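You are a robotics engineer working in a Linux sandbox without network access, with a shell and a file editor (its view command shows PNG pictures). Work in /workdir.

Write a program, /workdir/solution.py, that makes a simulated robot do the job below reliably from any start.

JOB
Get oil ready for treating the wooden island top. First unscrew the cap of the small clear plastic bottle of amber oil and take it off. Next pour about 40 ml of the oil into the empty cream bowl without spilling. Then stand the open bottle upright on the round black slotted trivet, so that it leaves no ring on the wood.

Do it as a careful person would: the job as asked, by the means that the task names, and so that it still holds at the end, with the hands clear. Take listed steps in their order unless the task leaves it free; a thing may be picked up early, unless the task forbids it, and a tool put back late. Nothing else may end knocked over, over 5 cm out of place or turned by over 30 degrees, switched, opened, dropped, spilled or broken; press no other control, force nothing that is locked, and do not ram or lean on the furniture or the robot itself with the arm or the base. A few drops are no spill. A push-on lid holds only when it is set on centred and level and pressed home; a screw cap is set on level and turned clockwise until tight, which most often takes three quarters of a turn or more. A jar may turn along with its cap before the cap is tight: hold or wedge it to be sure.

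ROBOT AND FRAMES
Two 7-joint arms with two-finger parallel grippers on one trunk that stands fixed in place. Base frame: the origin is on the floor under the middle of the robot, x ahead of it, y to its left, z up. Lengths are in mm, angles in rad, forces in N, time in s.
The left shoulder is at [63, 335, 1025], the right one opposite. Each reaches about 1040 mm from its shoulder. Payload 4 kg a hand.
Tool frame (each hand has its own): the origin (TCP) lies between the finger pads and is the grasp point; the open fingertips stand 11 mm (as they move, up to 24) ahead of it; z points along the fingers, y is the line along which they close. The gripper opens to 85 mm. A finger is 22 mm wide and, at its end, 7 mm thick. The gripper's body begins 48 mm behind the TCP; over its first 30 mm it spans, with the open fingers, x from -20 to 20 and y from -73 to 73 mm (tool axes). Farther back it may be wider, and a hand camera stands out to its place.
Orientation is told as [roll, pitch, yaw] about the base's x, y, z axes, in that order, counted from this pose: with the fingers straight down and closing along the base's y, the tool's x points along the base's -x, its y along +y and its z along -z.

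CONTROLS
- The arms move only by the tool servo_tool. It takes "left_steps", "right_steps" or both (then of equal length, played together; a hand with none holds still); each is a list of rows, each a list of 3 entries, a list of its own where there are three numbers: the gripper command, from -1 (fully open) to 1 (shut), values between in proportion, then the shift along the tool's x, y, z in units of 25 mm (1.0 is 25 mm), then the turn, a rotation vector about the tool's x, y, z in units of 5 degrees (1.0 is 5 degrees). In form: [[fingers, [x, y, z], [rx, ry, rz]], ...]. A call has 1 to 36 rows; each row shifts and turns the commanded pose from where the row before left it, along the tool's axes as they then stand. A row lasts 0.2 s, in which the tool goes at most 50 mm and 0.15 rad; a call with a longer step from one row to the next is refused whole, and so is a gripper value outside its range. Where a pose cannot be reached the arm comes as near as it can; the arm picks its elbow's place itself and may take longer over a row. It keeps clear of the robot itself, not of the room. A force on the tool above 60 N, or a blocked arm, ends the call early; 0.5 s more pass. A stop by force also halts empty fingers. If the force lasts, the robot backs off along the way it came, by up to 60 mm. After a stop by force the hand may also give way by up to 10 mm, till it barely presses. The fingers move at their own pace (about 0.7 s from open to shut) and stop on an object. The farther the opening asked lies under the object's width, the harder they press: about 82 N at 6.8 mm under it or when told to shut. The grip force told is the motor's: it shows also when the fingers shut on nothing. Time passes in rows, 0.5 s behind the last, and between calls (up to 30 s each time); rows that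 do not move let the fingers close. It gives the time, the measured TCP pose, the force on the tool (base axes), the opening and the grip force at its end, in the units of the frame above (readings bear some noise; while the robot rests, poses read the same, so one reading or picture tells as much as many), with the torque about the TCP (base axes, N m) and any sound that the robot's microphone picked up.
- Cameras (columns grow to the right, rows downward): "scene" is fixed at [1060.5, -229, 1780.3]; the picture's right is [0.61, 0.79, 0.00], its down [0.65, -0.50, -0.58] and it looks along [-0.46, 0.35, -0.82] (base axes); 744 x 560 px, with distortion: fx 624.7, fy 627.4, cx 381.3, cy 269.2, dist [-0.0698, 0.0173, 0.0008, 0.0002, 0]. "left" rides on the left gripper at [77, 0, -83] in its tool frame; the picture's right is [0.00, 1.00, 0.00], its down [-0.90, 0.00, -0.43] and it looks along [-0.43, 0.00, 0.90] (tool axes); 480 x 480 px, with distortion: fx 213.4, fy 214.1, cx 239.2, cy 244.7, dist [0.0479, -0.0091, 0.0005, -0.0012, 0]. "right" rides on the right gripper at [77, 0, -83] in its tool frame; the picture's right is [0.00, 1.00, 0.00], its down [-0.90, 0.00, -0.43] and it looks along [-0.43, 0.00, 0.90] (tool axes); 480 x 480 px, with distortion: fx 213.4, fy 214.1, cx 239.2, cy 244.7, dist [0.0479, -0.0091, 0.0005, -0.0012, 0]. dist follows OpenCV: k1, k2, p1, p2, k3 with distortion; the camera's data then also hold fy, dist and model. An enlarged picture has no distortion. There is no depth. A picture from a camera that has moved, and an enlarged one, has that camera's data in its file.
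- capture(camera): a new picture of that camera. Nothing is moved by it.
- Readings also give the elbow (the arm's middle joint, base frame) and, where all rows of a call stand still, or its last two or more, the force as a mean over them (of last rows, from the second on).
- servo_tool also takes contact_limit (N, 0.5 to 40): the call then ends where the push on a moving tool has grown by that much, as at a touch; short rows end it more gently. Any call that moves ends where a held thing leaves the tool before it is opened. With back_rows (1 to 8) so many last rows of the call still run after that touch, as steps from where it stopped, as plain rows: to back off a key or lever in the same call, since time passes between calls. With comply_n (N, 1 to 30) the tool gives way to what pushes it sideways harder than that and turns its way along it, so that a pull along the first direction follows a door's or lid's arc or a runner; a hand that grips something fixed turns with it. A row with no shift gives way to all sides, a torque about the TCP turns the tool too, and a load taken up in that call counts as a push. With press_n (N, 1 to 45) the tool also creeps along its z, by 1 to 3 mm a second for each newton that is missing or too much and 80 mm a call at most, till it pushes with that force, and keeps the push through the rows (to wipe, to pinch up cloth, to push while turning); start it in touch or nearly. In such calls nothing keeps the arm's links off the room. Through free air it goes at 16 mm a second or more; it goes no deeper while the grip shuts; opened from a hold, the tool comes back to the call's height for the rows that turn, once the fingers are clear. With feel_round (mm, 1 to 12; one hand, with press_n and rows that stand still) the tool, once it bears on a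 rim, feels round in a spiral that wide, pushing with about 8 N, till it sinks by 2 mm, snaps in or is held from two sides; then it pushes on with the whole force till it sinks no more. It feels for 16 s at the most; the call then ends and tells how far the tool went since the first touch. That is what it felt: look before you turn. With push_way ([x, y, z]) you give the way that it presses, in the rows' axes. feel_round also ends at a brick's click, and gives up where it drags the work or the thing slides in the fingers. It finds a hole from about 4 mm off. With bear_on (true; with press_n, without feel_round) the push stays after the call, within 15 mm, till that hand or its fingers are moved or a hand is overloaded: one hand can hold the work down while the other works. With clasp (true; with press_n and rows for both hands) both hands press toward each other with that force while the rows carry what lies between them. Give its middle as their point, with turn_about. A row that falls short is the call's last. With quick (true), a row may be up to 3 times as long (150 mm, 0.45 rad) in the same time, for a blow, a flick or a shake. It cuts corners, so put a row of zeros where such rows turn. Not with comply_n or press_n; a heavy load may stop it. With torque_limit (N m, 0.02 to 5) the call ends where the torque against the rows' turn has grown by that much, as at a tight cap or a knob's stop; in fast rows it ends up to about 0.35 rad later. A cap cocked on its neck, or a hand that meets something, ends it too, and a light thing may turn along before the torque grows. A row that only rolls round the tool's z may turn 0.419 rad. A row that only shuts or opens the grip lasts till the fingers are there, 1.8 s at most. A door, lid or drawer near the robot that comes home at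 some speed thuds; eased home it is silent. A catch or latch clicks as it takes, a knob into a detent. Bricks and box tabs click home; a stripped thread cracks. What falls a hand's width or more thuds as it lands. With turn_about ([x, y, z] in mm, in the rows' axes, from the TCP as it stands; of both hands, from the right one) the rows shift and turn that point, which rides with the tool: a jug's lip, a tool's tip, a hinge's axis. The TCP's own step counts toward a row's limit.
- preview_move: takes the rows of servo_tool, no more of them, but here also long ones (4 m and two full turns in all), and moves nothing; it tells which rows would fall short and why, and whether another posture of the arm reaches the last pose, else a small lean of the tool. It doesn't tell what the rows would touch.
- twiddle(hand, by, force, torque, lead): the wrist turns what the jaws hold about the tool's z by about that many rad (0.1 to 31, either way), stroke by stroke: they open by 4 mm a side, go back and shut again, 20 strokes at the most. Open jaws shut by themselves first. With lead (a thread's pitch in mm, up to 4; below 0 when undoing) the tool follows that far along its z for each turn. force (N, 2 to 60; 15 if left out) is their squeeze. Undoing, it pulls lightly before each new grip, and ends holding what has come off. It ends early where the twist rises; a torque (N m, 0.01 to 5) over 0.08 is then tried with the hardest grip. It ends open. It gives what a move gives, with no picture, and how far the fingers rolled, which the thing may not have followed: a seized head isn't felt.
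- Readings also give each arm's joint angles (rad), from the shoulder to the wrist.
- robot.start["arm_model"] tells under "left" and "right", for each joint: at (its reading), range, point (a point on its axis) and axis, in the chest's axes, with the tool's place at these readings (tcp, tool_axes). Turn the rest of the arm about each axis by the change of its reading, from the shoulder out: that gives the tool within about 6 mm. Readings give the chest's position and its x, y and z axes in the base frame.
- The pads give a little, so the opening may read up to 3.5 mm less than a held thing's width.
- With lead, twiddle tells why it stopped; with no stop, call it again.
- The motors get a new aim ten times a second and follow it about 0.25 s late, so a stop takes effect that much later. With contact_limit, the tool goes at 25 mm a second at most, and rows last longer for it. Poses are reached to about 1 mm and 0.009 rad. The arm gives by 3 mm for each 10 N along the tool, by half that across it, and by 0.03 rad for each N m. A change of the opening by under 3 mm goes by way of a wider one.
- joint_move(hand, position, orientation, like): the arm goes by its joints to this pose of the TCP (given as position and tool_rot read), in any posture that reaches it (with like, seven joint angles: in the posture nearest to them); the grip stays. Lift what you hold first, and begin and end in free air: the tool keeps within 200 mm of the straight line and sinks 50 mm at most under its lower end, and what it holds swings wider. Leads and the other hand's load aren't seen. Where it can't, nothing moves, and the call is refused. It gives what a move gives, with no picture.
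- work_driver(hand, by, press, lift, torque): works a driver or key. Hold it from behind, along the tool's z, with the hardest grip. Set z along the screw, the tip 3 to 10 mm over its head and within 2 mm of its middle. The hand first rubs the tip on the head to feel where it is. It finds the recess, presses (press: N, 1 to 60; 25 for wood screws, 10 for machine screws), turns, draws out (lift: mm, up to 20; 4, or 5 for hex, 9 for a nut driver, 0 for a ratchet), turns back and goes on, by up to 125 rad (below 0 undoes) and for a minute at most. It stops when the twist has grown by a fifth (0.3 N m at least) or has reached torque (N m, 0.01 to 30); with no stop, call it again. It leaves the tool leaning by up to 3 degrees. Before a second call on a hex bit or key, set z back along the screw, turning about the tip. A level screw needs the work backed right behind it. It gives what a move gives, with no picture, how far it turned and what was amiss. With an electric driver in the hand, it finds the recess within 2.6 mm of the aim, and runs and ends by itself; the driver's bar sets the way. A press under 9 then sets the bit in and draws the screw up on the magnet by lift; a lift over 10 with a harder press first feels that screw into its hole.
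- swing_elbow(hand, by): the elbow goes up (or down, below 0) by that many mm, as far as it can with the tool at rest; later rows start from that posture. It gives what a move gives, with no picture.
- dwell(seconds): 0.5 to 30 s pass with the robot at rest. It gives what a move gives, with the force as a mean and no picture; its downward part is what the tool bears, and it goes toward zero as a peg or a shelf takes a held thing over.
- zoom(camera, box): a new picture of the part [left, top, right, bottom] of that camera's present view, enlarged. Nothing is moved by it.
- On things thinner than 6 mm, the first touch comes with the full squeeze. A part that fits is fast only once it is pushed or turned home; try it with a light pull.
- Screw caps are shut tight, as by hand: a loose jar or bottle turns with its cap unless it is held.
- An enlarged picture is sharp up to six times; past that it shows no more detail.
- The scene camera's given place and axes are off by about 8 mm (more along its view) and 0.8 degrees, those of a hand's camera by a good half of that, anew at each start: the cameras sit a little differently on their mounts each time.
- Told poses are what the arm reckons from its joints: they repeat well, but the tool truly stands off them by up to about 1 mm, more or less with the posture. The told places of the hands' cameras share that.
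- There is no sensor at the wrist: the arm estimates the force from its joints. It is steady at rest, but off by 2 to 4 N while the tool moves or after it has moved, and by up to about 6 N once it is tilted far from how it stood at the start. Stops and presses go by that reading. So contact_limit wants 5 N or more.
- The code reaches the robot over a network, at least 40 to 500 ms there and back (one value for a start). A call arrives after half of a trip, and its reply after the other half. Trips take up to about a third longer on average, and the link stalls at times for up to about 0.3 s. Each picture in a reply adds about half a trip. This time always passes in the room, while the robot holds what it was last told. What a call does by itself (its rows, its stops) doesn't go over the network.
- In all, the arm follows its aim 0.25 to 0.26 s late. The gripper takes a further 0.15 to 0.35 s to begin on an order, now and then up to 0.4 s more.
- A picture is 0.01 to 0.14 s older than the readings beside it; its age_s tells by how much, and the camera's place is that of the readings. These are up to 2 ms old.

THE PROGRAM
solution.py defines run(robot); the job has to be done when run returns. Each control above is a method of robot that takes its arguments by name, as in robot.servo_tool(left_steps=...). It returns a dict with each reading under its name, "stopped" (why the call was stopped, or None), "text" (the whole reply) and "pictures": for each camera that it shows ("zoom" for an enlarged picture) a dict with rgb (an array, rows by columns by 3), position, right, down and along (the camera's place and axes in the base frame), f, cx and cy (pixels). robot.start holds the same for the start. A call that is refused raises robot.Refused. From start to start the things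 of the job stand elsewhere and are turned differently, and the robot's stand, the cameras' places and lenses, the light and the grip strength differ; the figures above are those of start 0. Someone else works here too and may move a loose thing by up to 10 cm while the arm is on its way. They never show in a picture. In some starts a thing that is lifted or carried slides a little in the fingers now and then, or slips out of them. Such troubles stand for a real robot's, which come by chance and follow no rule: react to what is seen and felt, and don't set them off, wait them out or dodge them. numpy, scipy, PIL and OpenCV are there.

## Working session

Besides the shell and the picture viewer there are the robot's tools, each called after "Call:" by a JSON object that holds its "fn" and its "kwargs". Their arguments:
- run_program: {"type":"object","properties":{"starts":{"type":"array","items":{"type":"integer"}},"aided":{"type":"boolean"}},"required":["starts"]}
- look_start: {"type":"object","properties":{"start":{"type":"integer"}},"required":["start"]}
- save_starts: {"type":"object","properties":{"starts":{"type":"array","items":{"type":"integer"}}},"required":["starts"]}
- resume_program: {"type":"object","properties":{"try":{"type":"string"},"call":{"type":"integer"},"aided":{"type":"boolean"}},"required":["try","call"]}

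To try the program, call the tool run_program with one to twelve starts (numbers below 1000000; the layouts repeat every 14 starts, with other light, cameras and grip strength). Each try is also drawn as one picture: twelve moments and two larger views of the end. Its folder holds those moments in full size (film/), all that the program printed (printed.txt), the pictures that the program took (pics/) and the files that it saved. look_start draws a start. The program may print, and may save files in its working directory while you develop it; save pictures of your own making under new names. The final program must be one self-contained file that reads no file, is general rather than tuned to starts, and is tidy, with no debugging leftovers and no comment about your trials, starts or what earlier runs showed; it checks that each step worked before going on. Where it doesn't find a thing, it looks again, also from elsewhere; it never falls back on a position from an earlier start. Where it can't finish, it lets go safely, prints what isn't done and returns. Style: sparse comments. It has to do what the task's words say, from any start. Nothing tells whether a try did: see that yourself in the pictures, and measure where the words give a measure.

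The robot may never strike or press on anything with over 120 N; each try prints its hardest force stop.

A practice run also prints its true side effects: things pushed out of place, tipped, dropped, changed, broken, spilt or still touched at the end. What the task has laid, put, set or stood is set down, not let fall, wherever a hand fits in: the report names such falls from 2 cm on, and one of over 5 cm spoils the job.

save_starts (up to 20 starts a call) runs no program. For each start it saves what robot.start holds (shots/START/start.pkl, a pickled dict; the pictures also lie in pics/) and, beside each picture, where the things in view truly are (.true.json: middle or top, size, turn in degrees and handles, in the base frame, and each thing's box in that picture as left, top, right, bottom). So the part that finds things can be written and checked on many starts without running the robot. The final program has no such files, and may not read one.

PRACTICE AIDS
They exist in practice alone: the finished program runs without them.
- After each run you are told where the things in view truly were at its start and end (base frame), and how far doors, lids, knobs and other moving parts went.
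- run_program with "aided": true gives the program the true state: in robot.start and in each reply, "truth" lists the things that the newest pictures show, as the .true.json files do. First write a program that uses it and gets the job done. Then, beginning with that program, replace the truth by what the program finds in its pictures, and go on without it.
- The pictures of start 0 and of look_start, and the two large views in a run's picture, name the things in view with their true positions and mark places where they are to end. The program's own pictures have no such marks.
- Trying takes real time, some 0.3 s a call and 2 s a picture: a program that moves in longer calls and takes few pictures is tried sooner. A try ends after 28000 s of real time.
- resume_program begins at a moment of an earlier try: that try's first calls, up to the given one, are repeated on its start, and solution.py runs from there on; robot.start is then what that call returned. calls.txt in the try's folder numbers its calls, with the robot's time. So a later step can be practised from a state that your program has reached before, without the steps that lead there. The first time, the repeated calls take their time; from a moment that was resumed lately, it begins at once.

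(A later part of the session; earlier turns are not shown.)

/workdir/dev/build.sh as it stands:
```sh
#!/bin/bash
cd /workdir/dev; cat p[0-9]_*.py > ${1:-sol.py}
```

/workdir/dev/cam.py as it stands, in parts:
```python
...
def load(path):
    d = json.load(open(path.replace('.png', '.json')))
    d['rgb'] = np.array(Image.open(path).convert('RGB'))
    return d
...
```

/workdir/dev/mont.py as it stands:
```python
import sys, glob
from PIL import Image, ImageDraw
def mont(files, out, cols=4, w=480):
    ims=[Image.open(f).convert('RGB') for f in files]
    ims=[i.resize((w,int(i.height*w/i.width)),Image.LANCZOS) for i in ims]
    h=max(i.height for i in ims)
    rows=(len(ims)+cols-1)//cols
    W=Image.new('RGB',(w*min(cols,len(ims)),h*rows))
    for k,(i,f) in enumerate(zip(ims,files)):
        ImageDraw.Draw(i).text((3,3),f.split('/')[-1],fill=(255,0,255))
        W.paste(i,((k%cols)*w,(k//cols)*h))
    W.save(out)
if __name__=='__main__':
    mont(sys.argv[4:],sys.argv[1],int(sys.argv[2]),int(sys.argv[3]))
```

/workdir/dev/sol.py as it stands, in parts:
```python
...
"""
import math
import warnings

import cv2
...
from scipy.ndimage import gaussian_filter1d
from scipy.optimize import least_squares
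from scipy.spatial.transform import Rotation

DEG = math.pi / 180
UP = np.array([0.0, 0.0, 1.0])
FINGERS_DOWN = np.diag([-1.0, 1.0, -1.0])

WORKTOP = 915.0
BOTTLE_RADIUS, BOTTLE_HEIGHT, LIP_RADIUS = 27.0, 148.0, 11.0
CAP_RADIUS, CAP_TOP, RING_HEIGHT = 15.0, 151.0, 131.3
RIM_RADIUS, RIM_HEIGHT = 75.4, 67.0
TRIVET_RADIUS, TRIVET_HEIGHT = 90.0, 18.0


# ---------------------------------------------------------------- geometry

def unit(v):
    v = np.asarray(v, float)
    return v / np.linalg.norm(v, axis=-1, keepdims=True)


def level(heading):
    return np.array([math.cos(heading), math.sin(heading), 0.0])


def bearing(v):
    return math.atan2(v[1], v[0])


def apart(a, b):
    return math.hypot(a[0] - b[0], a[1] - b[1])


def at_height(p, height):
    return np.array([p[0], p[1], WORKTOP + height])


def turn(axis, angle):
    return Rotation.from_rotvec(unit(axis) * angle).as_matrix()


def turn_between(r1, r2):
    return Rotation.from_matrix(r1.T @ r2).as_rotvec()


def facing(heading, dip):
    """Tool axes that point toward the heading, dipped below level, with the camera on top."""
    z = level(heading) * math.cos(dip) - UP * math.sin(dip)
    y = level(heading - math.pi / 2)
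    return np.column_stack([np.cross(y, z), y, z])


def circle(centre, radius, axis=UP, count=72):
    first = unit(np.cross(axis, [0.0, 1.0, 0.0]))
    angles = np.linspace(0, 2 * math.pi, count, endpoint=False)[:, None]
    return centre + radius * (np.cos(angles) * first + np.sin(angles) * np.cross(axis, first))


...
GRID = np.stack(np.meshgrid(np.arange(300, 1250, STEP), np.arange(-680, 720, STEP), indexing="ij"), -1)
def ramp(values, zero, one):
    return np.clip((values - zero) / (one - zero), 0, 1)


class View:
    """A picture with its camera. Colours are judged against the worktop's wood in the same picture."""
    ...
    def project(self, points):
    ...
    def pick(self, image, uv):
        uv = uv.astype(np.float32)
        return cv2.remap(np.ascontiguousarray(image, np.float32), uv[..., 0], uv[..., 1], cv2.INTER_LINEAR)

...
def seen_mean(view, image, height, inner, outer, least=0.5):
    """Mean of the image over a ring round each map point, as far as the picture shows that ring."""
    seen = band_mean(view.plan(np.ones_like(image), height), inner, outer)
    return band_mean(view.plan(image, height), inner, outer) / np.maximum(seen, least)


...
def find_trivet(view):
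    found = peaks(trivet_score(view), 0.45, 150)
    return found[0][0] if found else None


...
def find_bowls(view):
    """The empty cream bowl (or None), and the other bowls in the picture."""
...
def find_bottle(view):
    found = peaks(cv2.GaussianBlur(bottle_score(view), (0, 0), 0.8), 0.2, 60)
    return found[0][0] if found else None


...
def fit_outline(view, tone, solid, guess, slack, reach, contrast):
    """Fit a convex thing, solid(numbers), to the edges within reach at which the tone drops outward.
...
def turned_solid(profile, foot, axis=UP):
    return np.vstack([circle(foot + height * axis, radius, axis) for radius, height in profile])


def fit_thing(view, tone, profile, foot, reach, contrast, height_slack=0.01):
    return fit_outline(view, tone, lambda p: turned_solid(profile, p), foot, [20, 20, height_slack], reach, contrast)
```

```bash
cd /workdir; cat runs/008_start0/solution.py | tail -25; cat runs/008_start0/printed.txt | cut -c1-120 | tail -22; python3 dev/mont.py /tmp/a.png 5 320 runs/008_start0/pics/*_zoom.png
```

```text
    def tilt():
        p, r = g.pose('right')
        return math.degrees(math.acos((r @ R.T @ UP)[2]))
    c = Cam(g.call('capture', camera='left')['pictures']['left'])
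    u, v = c.proj(bowl + 40 * UP)[0]
    box = [int(u - 75), int(v - 85), int(u + 75), int(v + 65)]
    g.call('zoom', camera='right', box=[150, 230, 330, 410])
    g.go('right', *pose(0), step=15)
    g.play('right', [pose(t) for t in np.arange(3, 78.1, 3)])
    g.play('right', [pose(t) for t in np.linspace(78, 86, 9)[1:]])
    for k in range(8):
        print('tilt', tilt(), g.now['time'])
        g.call('zoom', camera='left', box=box)
        r = g.call('dwell', seconds=1 + k // 3)
    g.call('capture', camera='right')
    g.play('right', [pose(t) for t in np.arange(84, 70, -2)])
    for k in range(3):
        print('tilt', tilt(), g.now['time'])
        g.call('zoom', camera='left', box=box)
        r = g.call('dwell', seconds=1.5)
    g.play('right', [pose(t) for t in np.arange(68, -1, -4)])
    g.go('right', [700, 60, 1065], R, step=15, astep=0.05)
    g.call('zoom', camera='right', box=[150, 230, 330, 410])
    g.call('zoom', camera='left', box=box)
    r = g.call('capture', camera='right')
   right [791.4, 216.4, 1084.8] [0.003, 1.36, -2.611] F [0.0, -2.7, -3.3] T [0.31, -0.18, -0.16] w 53.3 49.1 q [0.585, 0
   right [793.2, 148.8, 1039.8] [1.021, 0.103, -1.746] F [-0.4, -0.9, -0.5] T [0.14, 0.05, -0.21] w 53.3 49.3 q [1.061, 
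   right [791.3, 148.8, 1044.7] [1.049, -0.035, -1.744] F [-1.8, -0.9, -0.9] T [0.17, -0.07, -0.18] w 53.3 48.8 q [0.993
tilt 86.02394944687968 103.4
tilt 86.00326951666251 105.8
tilt 86.00326951666251 108.2
tilt 86.02394944687968 110.7
tilt 86.02394944687968 114.0
tilt 86.02394944687968 117.4
tilt 86.02394944687968 120.8
tilt 86.02394944687968 125.2
   right [792.1, 150.4, 1050.9] [0.993, 0.204, -1.754] F [-1.8, -1.2, -2.3] T [0.1, -0.35, -0.3] w 53.3 47.7 q [1.072, 1
tilt 71.97913480893226 132.4
tilt 72.09178939418389 135.4
tilt 72.09178939418389 138.2
   right [791.6, 215.0, 1085.4] [-0.007, 1.365, -2.614] F [0.2, -1.8, -2.8] T [0.0, -0.11, -0.25] w 53.3 48.0 q [0.565, 
   right [700.4, 60.6, 1066.3] [-0.007, 1.363, -2.622] F [-1.5, -2.0, -2.3] T [0.11, -0.04, -0.29] w 53.3 48.4 q [0.208,
```

View /tmp/a.png

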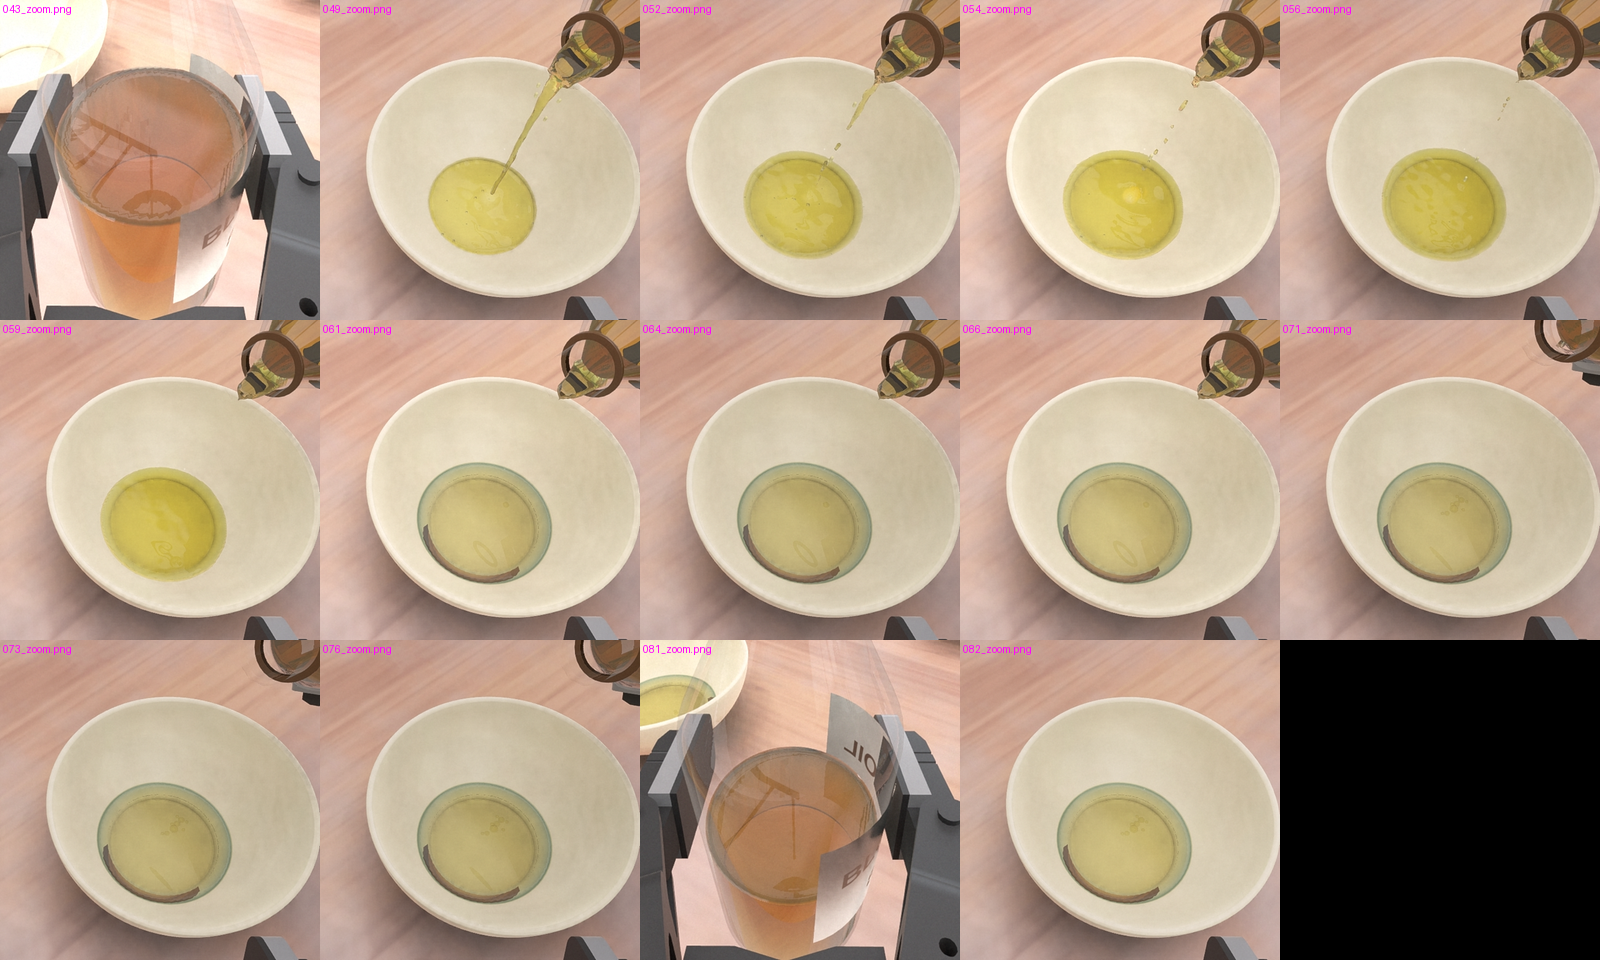

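```bash
cd /workdir/dev; python3 - <<'E'
s=open('p0_head.py').read()
a=s.index('WORKTOP = 915.0'); b=s.index('# ------')
s=s[:a]+'''WORKTOP = 915.0
BOTTLE_RADIUS, BOTTLE_HEIGHT, LIP_RADIUS = 27.0, 148.0, 11.0
CAP_TOP, RIM_HEIGHT, TRIVET_HEIGHT = 151.0, 67.0, 18.0

# Outlines as (radius, height).
CAP = [(15.0, 130.3), (15.0, 150.5)]
RING = [(15.0, 130.3), (15.0, 132.3)]
BOWL = [(75.4, RIM_HEIGHT), (66.0, 45.0), (53.0, 22.0)]
TRIVET = [(90.0, 9.0), (90.0, 16.0)]

WANTED_ML, CLOSE_ENOUGH_ML, ML_PER_DEGREE = 40.0, 2.5, 8.5
GRIP_HEIGHT, GRIP_DIP, GRIP_WIDTH = 70.0, 12 * DEG, 47.0
CARRY_HEIGHT = 95.0
WRIST_TO_TCP, WRIST_REACH = 309.5, 720.0
CAMERA_ON_TOOL = np.array([77.0, 0.0, -83.0])


class Trouble(Exception):
    """A step didn't work."""


'''+s[b:]
s=s.replace("import warnings\n","").replace("from scipy.optimize import least_squares\n","")
s=s.replace('''def at_height(''','''def wrapped(angle):
    return (angle + math.pi) % (2 * math.pi) - math.pi


def at_height(''')
open('p0_head.py','w').write(s)
E
cat >> p2_fit.py <<'E'


def pool_edge(bowl, radius):
    return circle(bowl + (14.7 + 0.72 * (radius - 39.8)) * UP, radius)


def read_pool(view, bowl):
    """Millilitres in the bowl (None if the pool's edge isn't clear), and whether oil still stirs it."""
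    def yellow_at(radii):
        return np.median(view.pick(view.yellow, view.project([pool_edge(bowl, r) for r in radii])))

    tint = yellow_at([30, 31, 32]) - yellow_at([56, 58, 60])
    if tint < 0.1:
        return 0.0, False
    radii = np.arange(26, 58, 0.25)
    blue = view.log[..., 2]
    rings = view.pick(blue, view.project([pool_edge(bowl, r) for r in radii]))
    rise = np.percentile(gaussian_filter1d(rings, 4, axis=0, order=1), 40, axis=1)
    outermost = radii[np.flatnonzero((rise > 0.6 * rise.max()) & (rise >= np.roll(rise, 1)))[-1]]
    (radius, *_), share = fit_outline(view, -blue, lambda n: pool_edge(bowl + [n[1], n[2], 0], n[0]),
                                      [outermost, 0, 0], [3, 1, 1], 2.5, 0.05)
    print('   pool r %.2f (%.2f) share %.2f tint %.2f' % (radius, outermost, share, tint), np.round(_, 2))
    return max(24.5 + 0.796e-3 * (radius ** 3 - 39.8 ** 3), 1.0) if share > 0.35 else None, tint > 0.5
E
./build.sh; cat > t_pool.py <<'E'
from sol import *
import pickle, glob, cam
np.set_printoptions(precision=1,suppress=True,linewidth=200)
pics=[(f,pickle.load(open(f,'rb'))[0]) for f in sorted(glob.glob('../runs/009_start0/[ot]*.pkl')) if 'own' not in f]
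pics+=[(f,cam.load(f)) for f in sorted(glob.glob('../runs/008_start0/pics/*zoom.png')) if f[-12:-9] not in('043','081')]
for f,p in pics:
    v=View(p)
    b,q=fit_thing(v,-v.red,BOWL,[792,242,915],15,0.04,10)
    print(f[-14:],b,'%.2f'%q,read_pool(v,b))
E
python3 t_pool.py
```

```text
tart0/obl0.pkl [787.5 238.7 915.3] 0.81 (0.0, False)
   pool r 39.96 (40.25) share 0.86 tint 0.22 [-0.2 -0.2]
tart0/obl1.pkl [787.2 238.7 915.1] 0.82 (np.float64(25.12268191284627), np.False_)
   pool r 44.32 (44.50) share 0.81 tint 0.28 [-0.2 -0.3]
tart0/obl2.pkl [787.6 238.8 915.3] 0.80 (np.float64(43.6187354019082), np.False_)
   pool r 46.60 (46.75) share 0.73 tint 0.31 [-0.2 -0.2]
tart0/obl3.pkl [787.5 238.7 915.3] 0.78 (np.float64(54.84719718703788), np.False_)
   pool r 48.36 (48.50) share 0.75 tint 0.33 [-0.1 -0.2]
tart0/obl4.pkl [787.4 238.7 915.2] 0.80 (np.float64(64.34491661041255), np.False_)
tart0/top0.pkl [791.2 237.3 915.3] 0.87 (0.0, False)
   pool r 40.06 (40.25) share 0.99 tint 0.18 [-0.  -0.2]
tart0/top1.pkl [791.1 237.2 915. ] 0.90 (np.float64(25.502834169697078), np.False_)
   pool r 44.43 (44.50) share 1.00 tint 0.23 [-0.  -0.2]
tart0/top2.pkl [791.3 237.  915.3] 0.92 (np.float64(44.11229410963534), np.False_)
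   pool r 46.68 (46.75) share 1.00 tint 0.25 [ 0.  -0.2]
tart0/top3.pkl [791.  237.3 915.1] 0.88 (np.float64(55.2743220168114), np.False_)
   pool r 48.46 (48.50) share 1.00 tint 0.27 [ 0.  -0.2]
tart0/top4.pkl [791.1 237.3 915.1] 0.90 (np.float64(64.87513036977083), np.False_)
   pool r 35.45 (35.25) share 0.78 tint 0.45 [-0.3 -0. ]
s/049_zoom.png [787.4 238.8 915.4] 0.81 (np.float64(9.776878028962335), np.False_)
   pool r 38.91 (38.75) share 0.70 tint 0.60 [-0.1 -0. ]
s/052_zoom.png [787.4 238.8 915.5] 0.88 (np.float64(21.19007427098826), np.True_)
   pool r 39.38 (39.25) share 0.68 tint 0.65 [-0.2  0.1]
s/054_zoom.png [787.4 238.8 915.5] 0.85 (np.float64(22.945812554494754), np.True_)
   pool r 40.75 (40.25) share 0.71 tint 0.65 [-0.3 -0.1]
s/056_zoom.png [787.4 238.7 915.5] 0.89 (np.float64(28.18976199632271), np.True_)
   pool r 41.14 (41.00) share 0.77 tint 0.69 [-0.2  0.1]
s/059_zoom.png [787.4 238.7 915.5] 0.90 (np.float64(29.760808953945425), np.True_)
   pool r 43.86 (44.00) share 0.82 tint 0.26 [-0.1 -0.4]
s/061_zoom.png [787.4 238.8 915.5] 0.92 (np.float64(41.455543857544), np.False_)
   pool r 43.86 (44.00) share 0.88 tint 0.27 [-0.1 -0.4]
s/064_zoom.png [787.4 238.7 915.5] 0.89 (np.float64(41.46935372330468), np.False_)
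   pool r 43.87 (44.00) share 0.87 tint 0.26 [-0.1 -0.4]
s/066_zoom.png [787.4 238.7 915.5] 0.88 (np.float64(41.51506659073709), np.False_)
   pool r 43.88 (44.00) share 0.85 tint 0.26 [-0.1 -0.3]
s/071_zoom.png [787.4 238.7 915.5] 0.88 (np.float64(41.588750540426545), np.False_)
   pool r 43.87 (44.00) share 0.88 tint 0.27 [-0.1 -0.3]
s/073_zoom.png [787.4 238.7 915.5] 0.88 (np.float64(41.509564823809654), np.False_)
   pool r 43.86 (44.00) share 0.88 tint 0.27 [-0.1 -0.4]
s/076_zoom.png [787.4 238.7 915.4] 0.90 (np.float64(41.47576438843123), np.False_)
   pool r 43.86 (44.00) share 0.88 tint 0.28 [-0.1 -0.3]
s/082_zoom.png [787.5 238.7 915.5] 0.88 (np.float64(41.4904920518366), np.False_)
```

```bash
cd /workdir/dev; cat > p3_arm.py <<'E'


# ---------------------------------------------------------------- arms

class Arm:
    def __init__(self, robot, readings, side):
        self.robot, self.readings, self.side = robot, readings, side
        self.sign = 1 if side == "left" else -1
        model = robot.start["arm_model"][side]
        self.shoulder = np.array(robot.start["chest position"]) + model["point"][1]
        self.roll_sense = np.sign(np.dot(model["axis"][6], model["tool_axes"][2]))
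        self.first_view, self.first_pose = View(robot.start["pictures"][side]), (self.tcp, self.axes)
        self.opening = 85.0

    @property
    def tcp(self):
        return np.array(self.readings[self.side + "_position"], float)

    @property
    def axes(self):
        return Rotation.from_euler("xyz", self.readings[self.side + "_tool_rot"]).as_matrix() @ FINGERS_DOWN

    @property
    def width(self):
        return self.readings[self.side + "_width"]

    def radial(self, point):
        return bearing(point - self.shoulder)

    def stretch(self, point, axes):
        return np.linalg.norm(point - WRIST_TO_TCP * axes[:, 2] - self.shoulder)

    def call(self, control, **arguments):
        reply = getattr(self.robot, control)(**arguments)
        self.readings.update(reply)
        return reply["stopped"]

    def rows(self, poses):
        point, axes, rows = self.tcp, self.axes, []
        for next_point, next_axes in poses:
            rows.append([1 - self.opening / 42.5, (axes.T @ (next_point - point) / 25).tolist(),
                         (turn_between(axes, next_axes) / (5 * DEG)).tolist()])
            point, axes = next_point, next_axes
        return rows

    def play(self, poses, **options):
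        """Run through the poses; returns why the arm stopped early, if it did."""
        rows = self.rows(poses)
        for first in range(0, len(rows), 36):
            stopped = self.call("servo_tool", **{self.side + "_steps": rows[first:first + 36]}, **options)
            if stopped:
                return stopped
        return None

    def line(self, point, axes=None, step=30.0, turn_step=0.11):
        start, first = self.tcp, self.axes
        swing = np.zeros(3) if axes is None else turn_between(first, axes)
        count = math.ceil(max(np.linalg.norm(point - start) / step, np.linalg.norm(swing) / turn_step, 1))
        return [(start + (point - start) * part, first @ Rotation.from_rotvec(swing * part).as_matrix())
                for part in np.arange(1, count + 1) / count]

    def follow(self, poses):
        stopped = self.play(poses)
        point, axes = poses[-1]
        if stopped:
            raise Trouble(f"the {self.side} arm was stopped: {stopped}")
        if np.linalg.norm(point - self.tcp) > 12 or np.linalg.norm(turn_between(self.axes, axes)) > 0.08:
            raise Trouble(f"the {self.side} arm fell short of {point.round()}")

    def move(self, point, axes=None, **pace):
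        self.follow(self.line(point, axes, **pace))

    def fingers(self, opening, **options):
        self.opening = opening
        self.play([(self.tcp, self.axes)], **options)

    def unwind(self):
        """Roll the last joint to the middle of its range."""
        angle = -self.roll_sense * self.readings[self.side + "_joint angles"][6]
        count = math.ceil(abs(angle) / 0.25) + 1
        self.follow([(self.tcp, self.axes @ turn(UP, angle * k / count)) for k in range(1, count + 1)])

    def park(self):
        self.move(np.array([430.0, self.shoulder[1], WORKTOP + 280]), facing(0, 60 * DEG))

    def look(self):
        return View(self.robot.capture(camera=self.side)["pictures"][self.side])

    def look_closely(self, point, radius):
        """An enlarged picture of a ball of that radius round the point."""
        tcp, axes = self.first_pose
        point = tcp + axes @ self.axes.T @ (point - self.tcp)
        middle = np.clip(self.first_view.project(point), 40, 440)
        half = np.clip(abs(self.first_view.project(point + radius * self.first_view.axes[:2]) - middle).max(), 40, 240)
        corner = np.clip(middle - half, 0, 480 - 2 * half)
        box = [int(v) for v in (*corner, *(corner + 2 * half))]
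        return View(self.robot.zoom(camera=self.side, box=box)["pictures"]["zoom"])

    def viewpoint(self, thing, other):
        """A pose that looks steeply down at the thing, aside from the other arm's way to it."""
        options = []
        for steep, distance, aside in itertools.product((58, 53, 48, 43), (400, 450, 520, 600), range(30, 91, 10)):
            away = level(other.radial(thing) + math.pi - self.sign * aside * DEG)
            eye = thing + distance * (away * math.cos(steep * DEG) + UP * math.sin(steep * DEG))
            heading = bearing(-away) + np.clip(wrapped(self.radial(eye) - bearing(-away)), -0.4, 0.4)
            axes = facing(heading, (steep - 22) * DEG)
            point = eye - axes @ CAMERA_ON_TOOL
            gap = abs(np.cross(point - thing, level(other.radial(thing)))[2])
            cost = (max(self.stretch(point, axes) - WRIST_REACH + 20, 0) + max(200 - gap, 0)
                    + max(340 - self.stretch(point, axes), 0) + 0.03 * distance - 0.8 * steep
                    + 10 * abs(wrapped(heading - self.radial(point))))
            options.append((cost, point, axes))
        return min(options, key=lambda option: option[0])[1:]
E
sed -i 's/^import math/import itertools\nimport math/' p0_head.py
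cat > p4_job.py <<'E'


# ---------------------------------------------------------------- the job

class Job:
    def __init__(self, robot):
        self.robot = robot
        readings = dict(robot.start)
        self.arms = [Arm(robot, readings, side) for side in ("left", "right")]
        self.holder, self.helper = self.arms
        self.bottle = self.bowl = self.trivet = None
        self.other_bowls = []
        self.dip, self.foot = GRIP_DIP, None

    def scene(self):
        return View(self.robot.capture(camera="scene")["pictures"]["scene"])

    def survey(self):
        view = View(self.robot.start["pictures"]["scene"])
        self.bottle, self.trivet = find_bottle(view), find_trivet(view)
        self.bowl, self.other_bowls = find_bowls(view)

        def spare_reach(arm):
            return min(945 - apart(self.bowl, arm.shoulder), 1060 - apart(self.trivet, arm.shoulder),
                       1010 - apart(self.bottle, arm.shoulder))

        self.helper, self.holder = sorted(self.arms, key=spare_reach)
        print('holder', self.holder.side, self.bottle, self.bowl, self.trivet)
        for arm in self.arms:
            arm.unwind()
        self.helper.park()

    # ---- taking the bottle

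    def approach_heading(self):
        """The heading from which the open hand reaches the bottle with most room."""
        arm, grip = self.holder, at_height(self.bottle, GRIP_HEIGHT)

        def cost(heading):
            axes, way = facing(heading, GRIP_DIP), level(heading)
            total = 25 * abs(heading - arm.radial(grip))
            total += 2 * max(arm.stretch(grip, axes) - WRIST_REACH + 10, 0)
            total += max(290 - arm.stretch(grip - 115 * axes[:, 2], axes), 0)
            for bowl in [self.bowl, *self.other_bowls]:
                for back, room in ((0, 140), (60, 165), (120, 165), (200, 165), (280, 140)):
                    total += max(room - apart(bowl, grip - back * way), 0)
            return total

        return min(arm.radial(grip) + np.arange(-85, 86, 5) * DEG, key=cost)

    def sight_cap(self, reach):
        """The foot of the bottle, from a close look at its cap where that is expected."""
        view = self.holder.look_closely(self.bottle + 140 * UP, 25 + reach)
        foot, share = fit_thing(view, -view.light, CAP, self.bottle, reach, 0.15, 4)
        print('  cap', foot, 'share %.2f' % share)
        return foot if share > 0.55 else None

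    def take_bottle(self):
        arm = self.holder
        for _ in range(5):
            heading = self.approach_heading()
            axes = facing(heading, GRIP_DIP)
            arm.move(at_height(self.bottle, 215) - 130 * level(heading), facing(heading, 20 * DEG))
            found = find_bottle(arm.look())
            print('  lookout', found, 'heading', heading / DEG, arm.radial(self.bottle) / DEG)
            if found is None:
                continue
            moved, self.bottle = apart(found, self.bottle), found
            if moved > 60:
                continue
            for back, reach in ((120, 14), (48, 8), (0, 6)):
                foot = self.sight_cap(reach)
                if foot is None:
                    break
                self.bottle = at_height(foot, 0)
                arm.move(at_height(foot, GRIP_HEIGHT) - back * axes[:, 2], axes, step=18)
            else:
                arm.fingers(GRIP_WIDTH)
                if arm.width > GRIP_WIDTH + 3:
                    self.dip, self.foot = GRIP_DIP, arm.axes.T @ (at_height(arm.tcp, 0) - arm.tcp)
                    self.check_hold()
                    arm.move(arm.tcp + 30 * UP, step=10)
                    self.check_hold()
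                    arm.move(arm.tcp + (CARRY_HEIGHT - 30) * UP, step=15)
                    self.check_hold()
                    return
                arm.fingers(85)
            arm.move(arm.tcp - 60 * axes[:, 2], step=18)
        raise Trouble("the bottle could not be taken")

    def on_bottle(self, height):
        """The point of the held bottle's axis at that height, in the tool's frame."""
        return self.foot + height * facing(0, self.dip)[2]

    def upright(self, foot, heading):
        axes = facing(heading, self.dip)
        return foot - axes @ self.foot, axes

    def check_hold(self, outline=CAP):
        arm = self.holder
        view = arm.look_closely(arm.tcp + arm.axes @ self.on_bottle(125), 45)
        (x, y, z), share = fit_outline(
            view, -view.light,
            lambda n: turned_solid(outline, arm.tcp + arm.axes @ (self.foot + n), arm.axes @ facing(0, self.dip)[2]),
            [0, 0, 0], [6, 6, 6], 7, 0.15)
        print('  hold %.1f %.1f %.1f share %.2f width %.1f' % (x, y, z, share, arm.width))

    # ---- the cap

    def unscrew(self):
        holder, helper = self.holder, self.helper
        place = np.array([650.0, -40.0 * holder.sign, WORKTOP + CARRY_HEIGHT])
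        lean = turn(level(helper.radial(place) - math.pi / 2), 18 * DEG)
        axes = lean @ facing(holder.radial(place), self.dip)
        holder.move(place + GRIP_HEIGHT * UP - axes @ self.on_bottle(GRIP_HEIGHT), axes, step=20, turn_step=0.07)
        self.check_hold()
        top, axis = holder.tcp + holder.axes @ self.on_bottle(CAP_TOP), holder.axes @ facing(0, self.dip)[2]
        axes = turn_onto(UP, axis) @ facing(helper.radial(place), 90 * DEG)
        helper.move(top + 48 * axis, axes)
        self.check_hold()
        helper.opening = 48
        helper.move(top + 9 * axis, axes, step=10)
        for _ in range(3):
            stopped = helper.call("twiddle", hand=helper.side, by=-12, force=40, torque=2.0, lead=-3)
            print('  twiddle', stopped, helper.width, helper.readings['strokes'], helper.readings['fingers rolled'])
            if helper.width < 32:
                break
        helper.opening = 24
        helper.move(helper.tcp - 45 * helper.axes[:, 2], step=10)
        print('  cap width', helper.width)
        self.check_hold(RING)

    def put_cap_down(self):
        arm = self.helper
        arm.unwind()
        arm.move(np.array([600.0, arm.shoulder[1], WORKTOP + 200]), facing(0, 60 * DEG))
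        view = arm.look()
        wood = view.wood()
        free = np.minimum(seen_mean(view, wood, 0, 0, 55, 1), seen_mean(view, wood, RIM_HEIGHT, 0, 45, 1))
        distance = np.linalg.norm(GRID - arm.shoulder[:2], axis=-1)
        score = free + 0.1 * seen_mean(view, wood, 0, 55, 100) + 2e-4 * np.minimum(arm.sign * GRID[..., 1], 450)
        score *= (distance < 655) & (distance > 450)
        index = np.unravel_index(score.argmax(), score.shape)
        spot = at_height(GRID[index], 0)
        print('  cap spot', spot, free[index])
        axes = facing(arm.radial(spot), 90 * DEG)
        arm.move(spot + 125 * UP, axes)
        arm.move(spot + 42 * UP, axes, step=20)
        stopped = arm.play(arm.line(spot + 15 * UP, axes, step=4), contact_limit=6)
        print('  cap down', stopped and stopped[:40], arm.tcp)
        arm.fingers(55)
        arm.move(spot + 125 * UP, axes)
        arm.opening = 85
        arm.park()

    # ---- pouring

    def pouring(self, tilt):
        """The holder's pose at that tilt: beside the bowl when upright, the lip over its middle from 50 degrees on."""
        arm = self.holder
        way = level(-arm.sign * 60 * DEG)
        axes = turn(np.cross(UP, way), tilt * DEG) @ facing(0, self.dip)
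        spin = turn(UP, arm.radial(self.bowl) + arm.sign * 0.08 - bearing(axes[:, 2]))
        lip_on_tool = self.on_bottle(BOTTLE_HEIGHT) + LIP_RADIUS * facing(0, self.dip).T @ way
        height = max(125, 100 + 148 * math.cos(tilt * DEG) + 16 * math.sin(tilt * DEG) - 0.7 * max(tilt - 55, 0))
        lip = at_height(self.bowl, height) - spin @ way * (15 + 150 * ramp(tilt, 50, 0))
        return lip - spin @ axes @ lip_on_tool, spin @ axes

    def tilt(self):
        return math.acos(np.clip(self.holder.axes[2] @ facing(0, self.dip)[2], -1, 1)) / DEG

    def tilt_to(self, tilt, step):
        tilts = np.linspace(self.tilt(), tilt, math.ceil(abs(tilt - self.tilt()) / step) + 2)[1:]
        self.holder.follow([self.pouring(t) for t in tilts])

    def sight_bowl(self):
        view = self.helper.look_closely(self.bowl + 45 * UP, 105)
        bowl, share = fit_thing(view, -view.red, BOWL, self.bowl, 15, 0.04, 10)
        print('  bowl', bowl, 'share %.2f' % share)
        return (view, bowl) if share > 0.45 else (view, None)

    def pour(self):
        holder, helper = self.holder, self.helper
        holder.move(*self.pouring(0), step=20, turn_step=0.07)
        helper.move(*helper.viewpoint(self.bowl, holder))
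        found = find_bowls(helper.look())[0]
        print('  bowl found', found)
        self.bowl = found if found is not None else self.bowl
        self.bowl = at_height(self.sight_bowl()[1], 0)
        holder.move(*self.pouring(0), step=20, turn_step=0.07)
        self.check_hold(RING)
        self.tilt_to(76, 3)
        self.check_hold(RING)
        self.sight_bowl()
        tilt = 83.5
        for _ in range(6):
            self.tilt_to(tilt, 0.7)
            for _ in range(6):
                holder.call("dwell", seconds=5)
                poured, running = read_pool(*self.sight_bowl())
                print('  tilt %.2f (%.2f)' % (self.tilt(), tilt), poured, running, holder.readings['time'])
                if not running:
                    break
            if poured > WANTED_ML - CLOSE_ENOUGH_ML:
                break
            tilt = self.tilt() + min(0.85 * (WANTED_ML - poured) / ML_PER_DEGREE, 2.0)
        self.check_hold(RING)
        self.tilt_to(70, 3)
        holder.call("dwell", seconds=2)
        self.tilt_to(0, 3)
        print('  POURED', read_pool(*self.sight_bowl()))

    # ---- the trivet

    def sight_trivet(self):
        view = self.helper.look_closely(self.trivet + 10 * UP, 125)
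        trivet, share = fit_thing(view, -view.light, TRIVET, self.trivet, 15, 0.15, 3)
        print('  trivet', trivet, 'share %.2f' % share)
        return trivet if share > 0.35 else None

    def stand_on_trivet(self):
        holder, helper = self.holder, self.helper
        helper.move(*helper.viewpoint(self.trivet, holder))
        found = find_trivet(helper.look())
        print('  trivet found', found)
        self.trivet = found if found is not None else self.trivet
        self.trivet = at_height(self.sight_trivet(), 0)
        heading = holder.radial(self.trivet)
        spot = self.trivet - level(heading) * max(apart(self.trivet, holder.shoulder) - 1015, 0)
        holder.move(*self.upright(spot + CARRY_HEIGHT * UP, heading), step=20, turn_step=0.07)
        self.check_hold(RING)
        holder.move(*self.upright(spot + (TRIVET_HEIGHT + 14) * UP, heading), step=15)
        self.sight_trivet()
        stopped = holder.play(holder.line(*self.upright(spot + (TRIVET_HEIGHT - 10) * UP, heading), step=3), contact_limit=6)
        print('  down', stopped and stopped[:40], holder.tcp + holder.axes @ self.foot, holder.readings[holder.side + '_force'])
        self.sight_trivet()
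        holder.fingers(85)
        holder.move(holder.tcp - 90 * holder.axes[:, 2], step=15)
        holder.look()
        helper.look()
        holder.move(holder.tcp + 120 * UP - 60 * level(heading))


def run(robot):
    job = Job(robot)
    job.survey()
    job.take_bottle()
    job.unscrew()
    job.put_cap_down()
    job.pour()
    job.stand_on_trivet()
E
python3 - <<'E'
s=open('p0_head.py').read()
s=s.replace('''def turn_between(''','''def turn_onto(a, b):
    return turn(np.cross(a, b) + 1e-9, math.acos(np.clip(a @ b, -1, 1)))


def turn_between(''')
open('p0_head.py','w').write(s)
E
cat > dev_tail.py <<'E'


# ---- development logging (not part of the final program)
np.set_printoptions(precision=1, suppress=True, linewidth=170)
_run = run


class _Spy:
    def __init__(self, robot):
        self._r, self.n, self.last = robot, 0, {}
        self.start, self.Refused = robot.start, robot.Refused
        self._truth(robot.start)

    def _truth(self, reply):
        for o in reply.get('truth') or []:
            if o['name'] in ('block oil bottle', 'prep bowl', 'trivet', 'lid'):
                c = np.array(o.get('top', o.get('centre')))
                if o['name'] not in self.last or (o['name'] in ('prep bowl', 'trivet') or self.n < 22) and o['name'] != 'lid' and np.abs(c - self.last[o['name']]).max() > 1.5:
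                    print('    [truth]', o['name'], c, o.get('tilt'))
                self.last[o['name']] = c

    def __getattr__(self, name):
        def f(**kw):
            reply = getattr(self._r, name)(**kw)
            self.n += 1
            side = 'left' if 'left_steps' in kw or kw.get('hand') == 'left' else 'right'
            if 'time' in reply and side + '_joint angles' in reply:
                with open('log.txt', 'a') as fh:
                    fh.write('%d %s t=%s %s %s q=%s F=%s w=%s %s | %s\n' % (self.n, name, reply['time'], side, reply[side + '_position'], reply[side + '_joint angles'], reply[side + '_force'], reply[side + '_width'], reply['stopped'], [l for l in reply['text'].split('\n') if 'sound' in l or 'short' in l]))
            else:
                with open('log.txt', 'a') as fh:
                    fh.write('%d %s %s %s\n' % (self.n, name, kw, [(o['name'], o.get('top', o.get('centre')), o.get('tilt')) for o in reply.get('truth') or [] if o['name'] in ('block oil bottle', 'lid')]))
            self._truth(reply)
            return reply
        return f


def run(robot):
    _run(_Spy(robot))
E
cat > try.sh <<'E'
#!/bin/bash
cd /workdir/dev; ./build.sh; cat sol.py dev_tail.py > ../solution.py; python3 -m pyflakes ../solution.py 2>/dev/null; python3 -c "import ast;ast.parse(open('../solution.py').read())"
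E
chmod +x try.sh; ./try.sh
```

```text
(no output)
```

Call:
{"fn": "run_program", "kwargs": {"starts": [0], "aided": true}}

```text
start 0: the program ran to its end; ended at 174 s after 72 calls; force stops 0; side effects: none; picture: runs/012_start0/film.png
truly, at the start (base frame, mm): block oil bottle middle [705.0, 40.0, 989.0], turned 25.0 degrees; prep bowl middle [792.0, 242.0, 949.0], turned 68.0 degrees; trivet top [817.0, -116.0, 933.0], turned -90.0 degrees; lid middle [705.0, 40.0, 1058.0], turned 25.0 degrees
truly, at the end (base frame, mm): block oil bottle middle [823.0, -114.0, 1007.0], turned 16.0 degrees; prep bowl middle [792.0, 242.0, 949.0], turned 68.0 degrees; trivet top [817.0, -116.0, 933.0], turned -90.0 degrees; trivet middle [817.0, -116.0, 924.0], turned -90.0 degrees; wooden spoon middle [780.0, -380.0, 923.0], turned 92.0 degrees; lid middle [681.0, -445.0, 923.0], turned 157.0 degrees
truly, parts that move: gadget drawer slides from 0 (shut) to 470 (open) mm: 0 at the start, 0 to 0 on the way, 0 at the end; cloth drawer slides from 0 (shut) to 470 (open) mm: 0 at the start, 0 to 0 on the way, 0 at the end; kitchen scale tare button slides from 0 (shut) to 2 (open) mm: -0 at the start, -0 to -0 on the way, -0 at the end
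) share 0.86 tint 0.71 [-0.3 -0.3]
  tilt 85.44 (85.54) 28.510161993213963 True 131.3
    [truth] trivet [ 817. -116.  933.] None
    [truth] trivet [ 817. -116.  924.] 0
    [truth] trivet [ 817. -116.  933.] None
    [truth] trivet [ 817. -116.  924.] 0
  bowl [793.3 247.3 917.4] share 0.73
   pool r 43.61 (43.75) share 0.89 tint 0.35 [-0.2 -0. ]
  tilt 85.44 (85.54) 40.357366654528306 False 137.7
    [truth] trivet [ 817. -116.  933.] None
    [truth] trivet [ 817. -116.  924.] 0
  hold -0.3 4.3 4.0 share 0.89 width 52.0
    [truth] trivet [ 817. -116.  933.] None
    [truth] trivet [ 817. -116.  924.] 0
    [truth] trivet [ 817. -116.  933.] None
    [truth] trivet [ 817. -116.  924.] 0
    [truth] trivet [ 817. -116.  933.] None
    [truth] trivet [ 817. -116.  924.] 0
    [truth] trivet [ 817. -116.  933.] None
    [truth] trivet [ 817. -116.  924.] 0
  bowl [793.4 247.8 916.9] share 0.88
   pool r 43.71 (44.00) share 0.91 tint 0.26 [-0.2 -0.1]
  POURED (np.float64(40.79581228611886), np.False_)
    [truth] trivet [ 817. -116.  933.] None
    [truth] trivet [ 817. -116.  924.] 0
    [truth] trivet [ 817. -116.  933.] None
    [truth] trivet [ 817. -116.  924.] 0
  trivet found [ 820. -112.  915.]
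    [truth] trivet [ 817. -116.  933.] None
    [truth] trivet [ 817. -116.  924.] 0
  trivet [ 820.6 -111.1  916.6] share 0.84
    [truth] trivet [ 817. -116.  933.] None
    [truth] trivet [ 817. -116.  924.] 0
    [truth] trivet [ 817. -116.  933.] None
    [truth] trivet [ 817. -116.  924.] 0
  hold -2.1 3.7 6.3 share 0.80 width 52.0
    [truth] trivet [ 817. -116.  933.] None
    [truth] trivet [ 817. -116.  924.] 0
    [truth] trivet [ 817. -116.  933.] None
    [truth] trivet [ 817. -116.  924.] 0
  trivet [ 820.7 -111.   916.4] share 0.62
    [truth] trivet [ 817. -116.  933.] None
    [truth] trivet [ 817. -116.  924.] 0
  down stopped in row 9 (left hand): the force  [ 821.4 -111.4  933.2] [1.6, 1.5, 1.7]
    [truth] trivet [ 817. -116.  933.] None
    [truth] trivet [ 817. -116.  924.] 0
  trivet [ 820.7 -111.2  916.3] share 0.53
    [truth] trivet [ 817. -116.  933.] None
    [truth] trivet [ 817. -116.  924.] 0
    [truth] trivet [ 817. -116.  933.] None
    [truth] trivet [ 817. -116.  924.] 0
    [truth] trivet [ 817. -116.  933.] None
    [truth] trivet [ 817. -116.  924.] 0
    [truth] trivet [ 817. -116.  933.] None
    [truth] trivet [ 817. -116.  924.] 0
    [truth] trivet [ 817. -116.  933.] None
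    [truth] trivet [ 817. -116.  924.] 0
```

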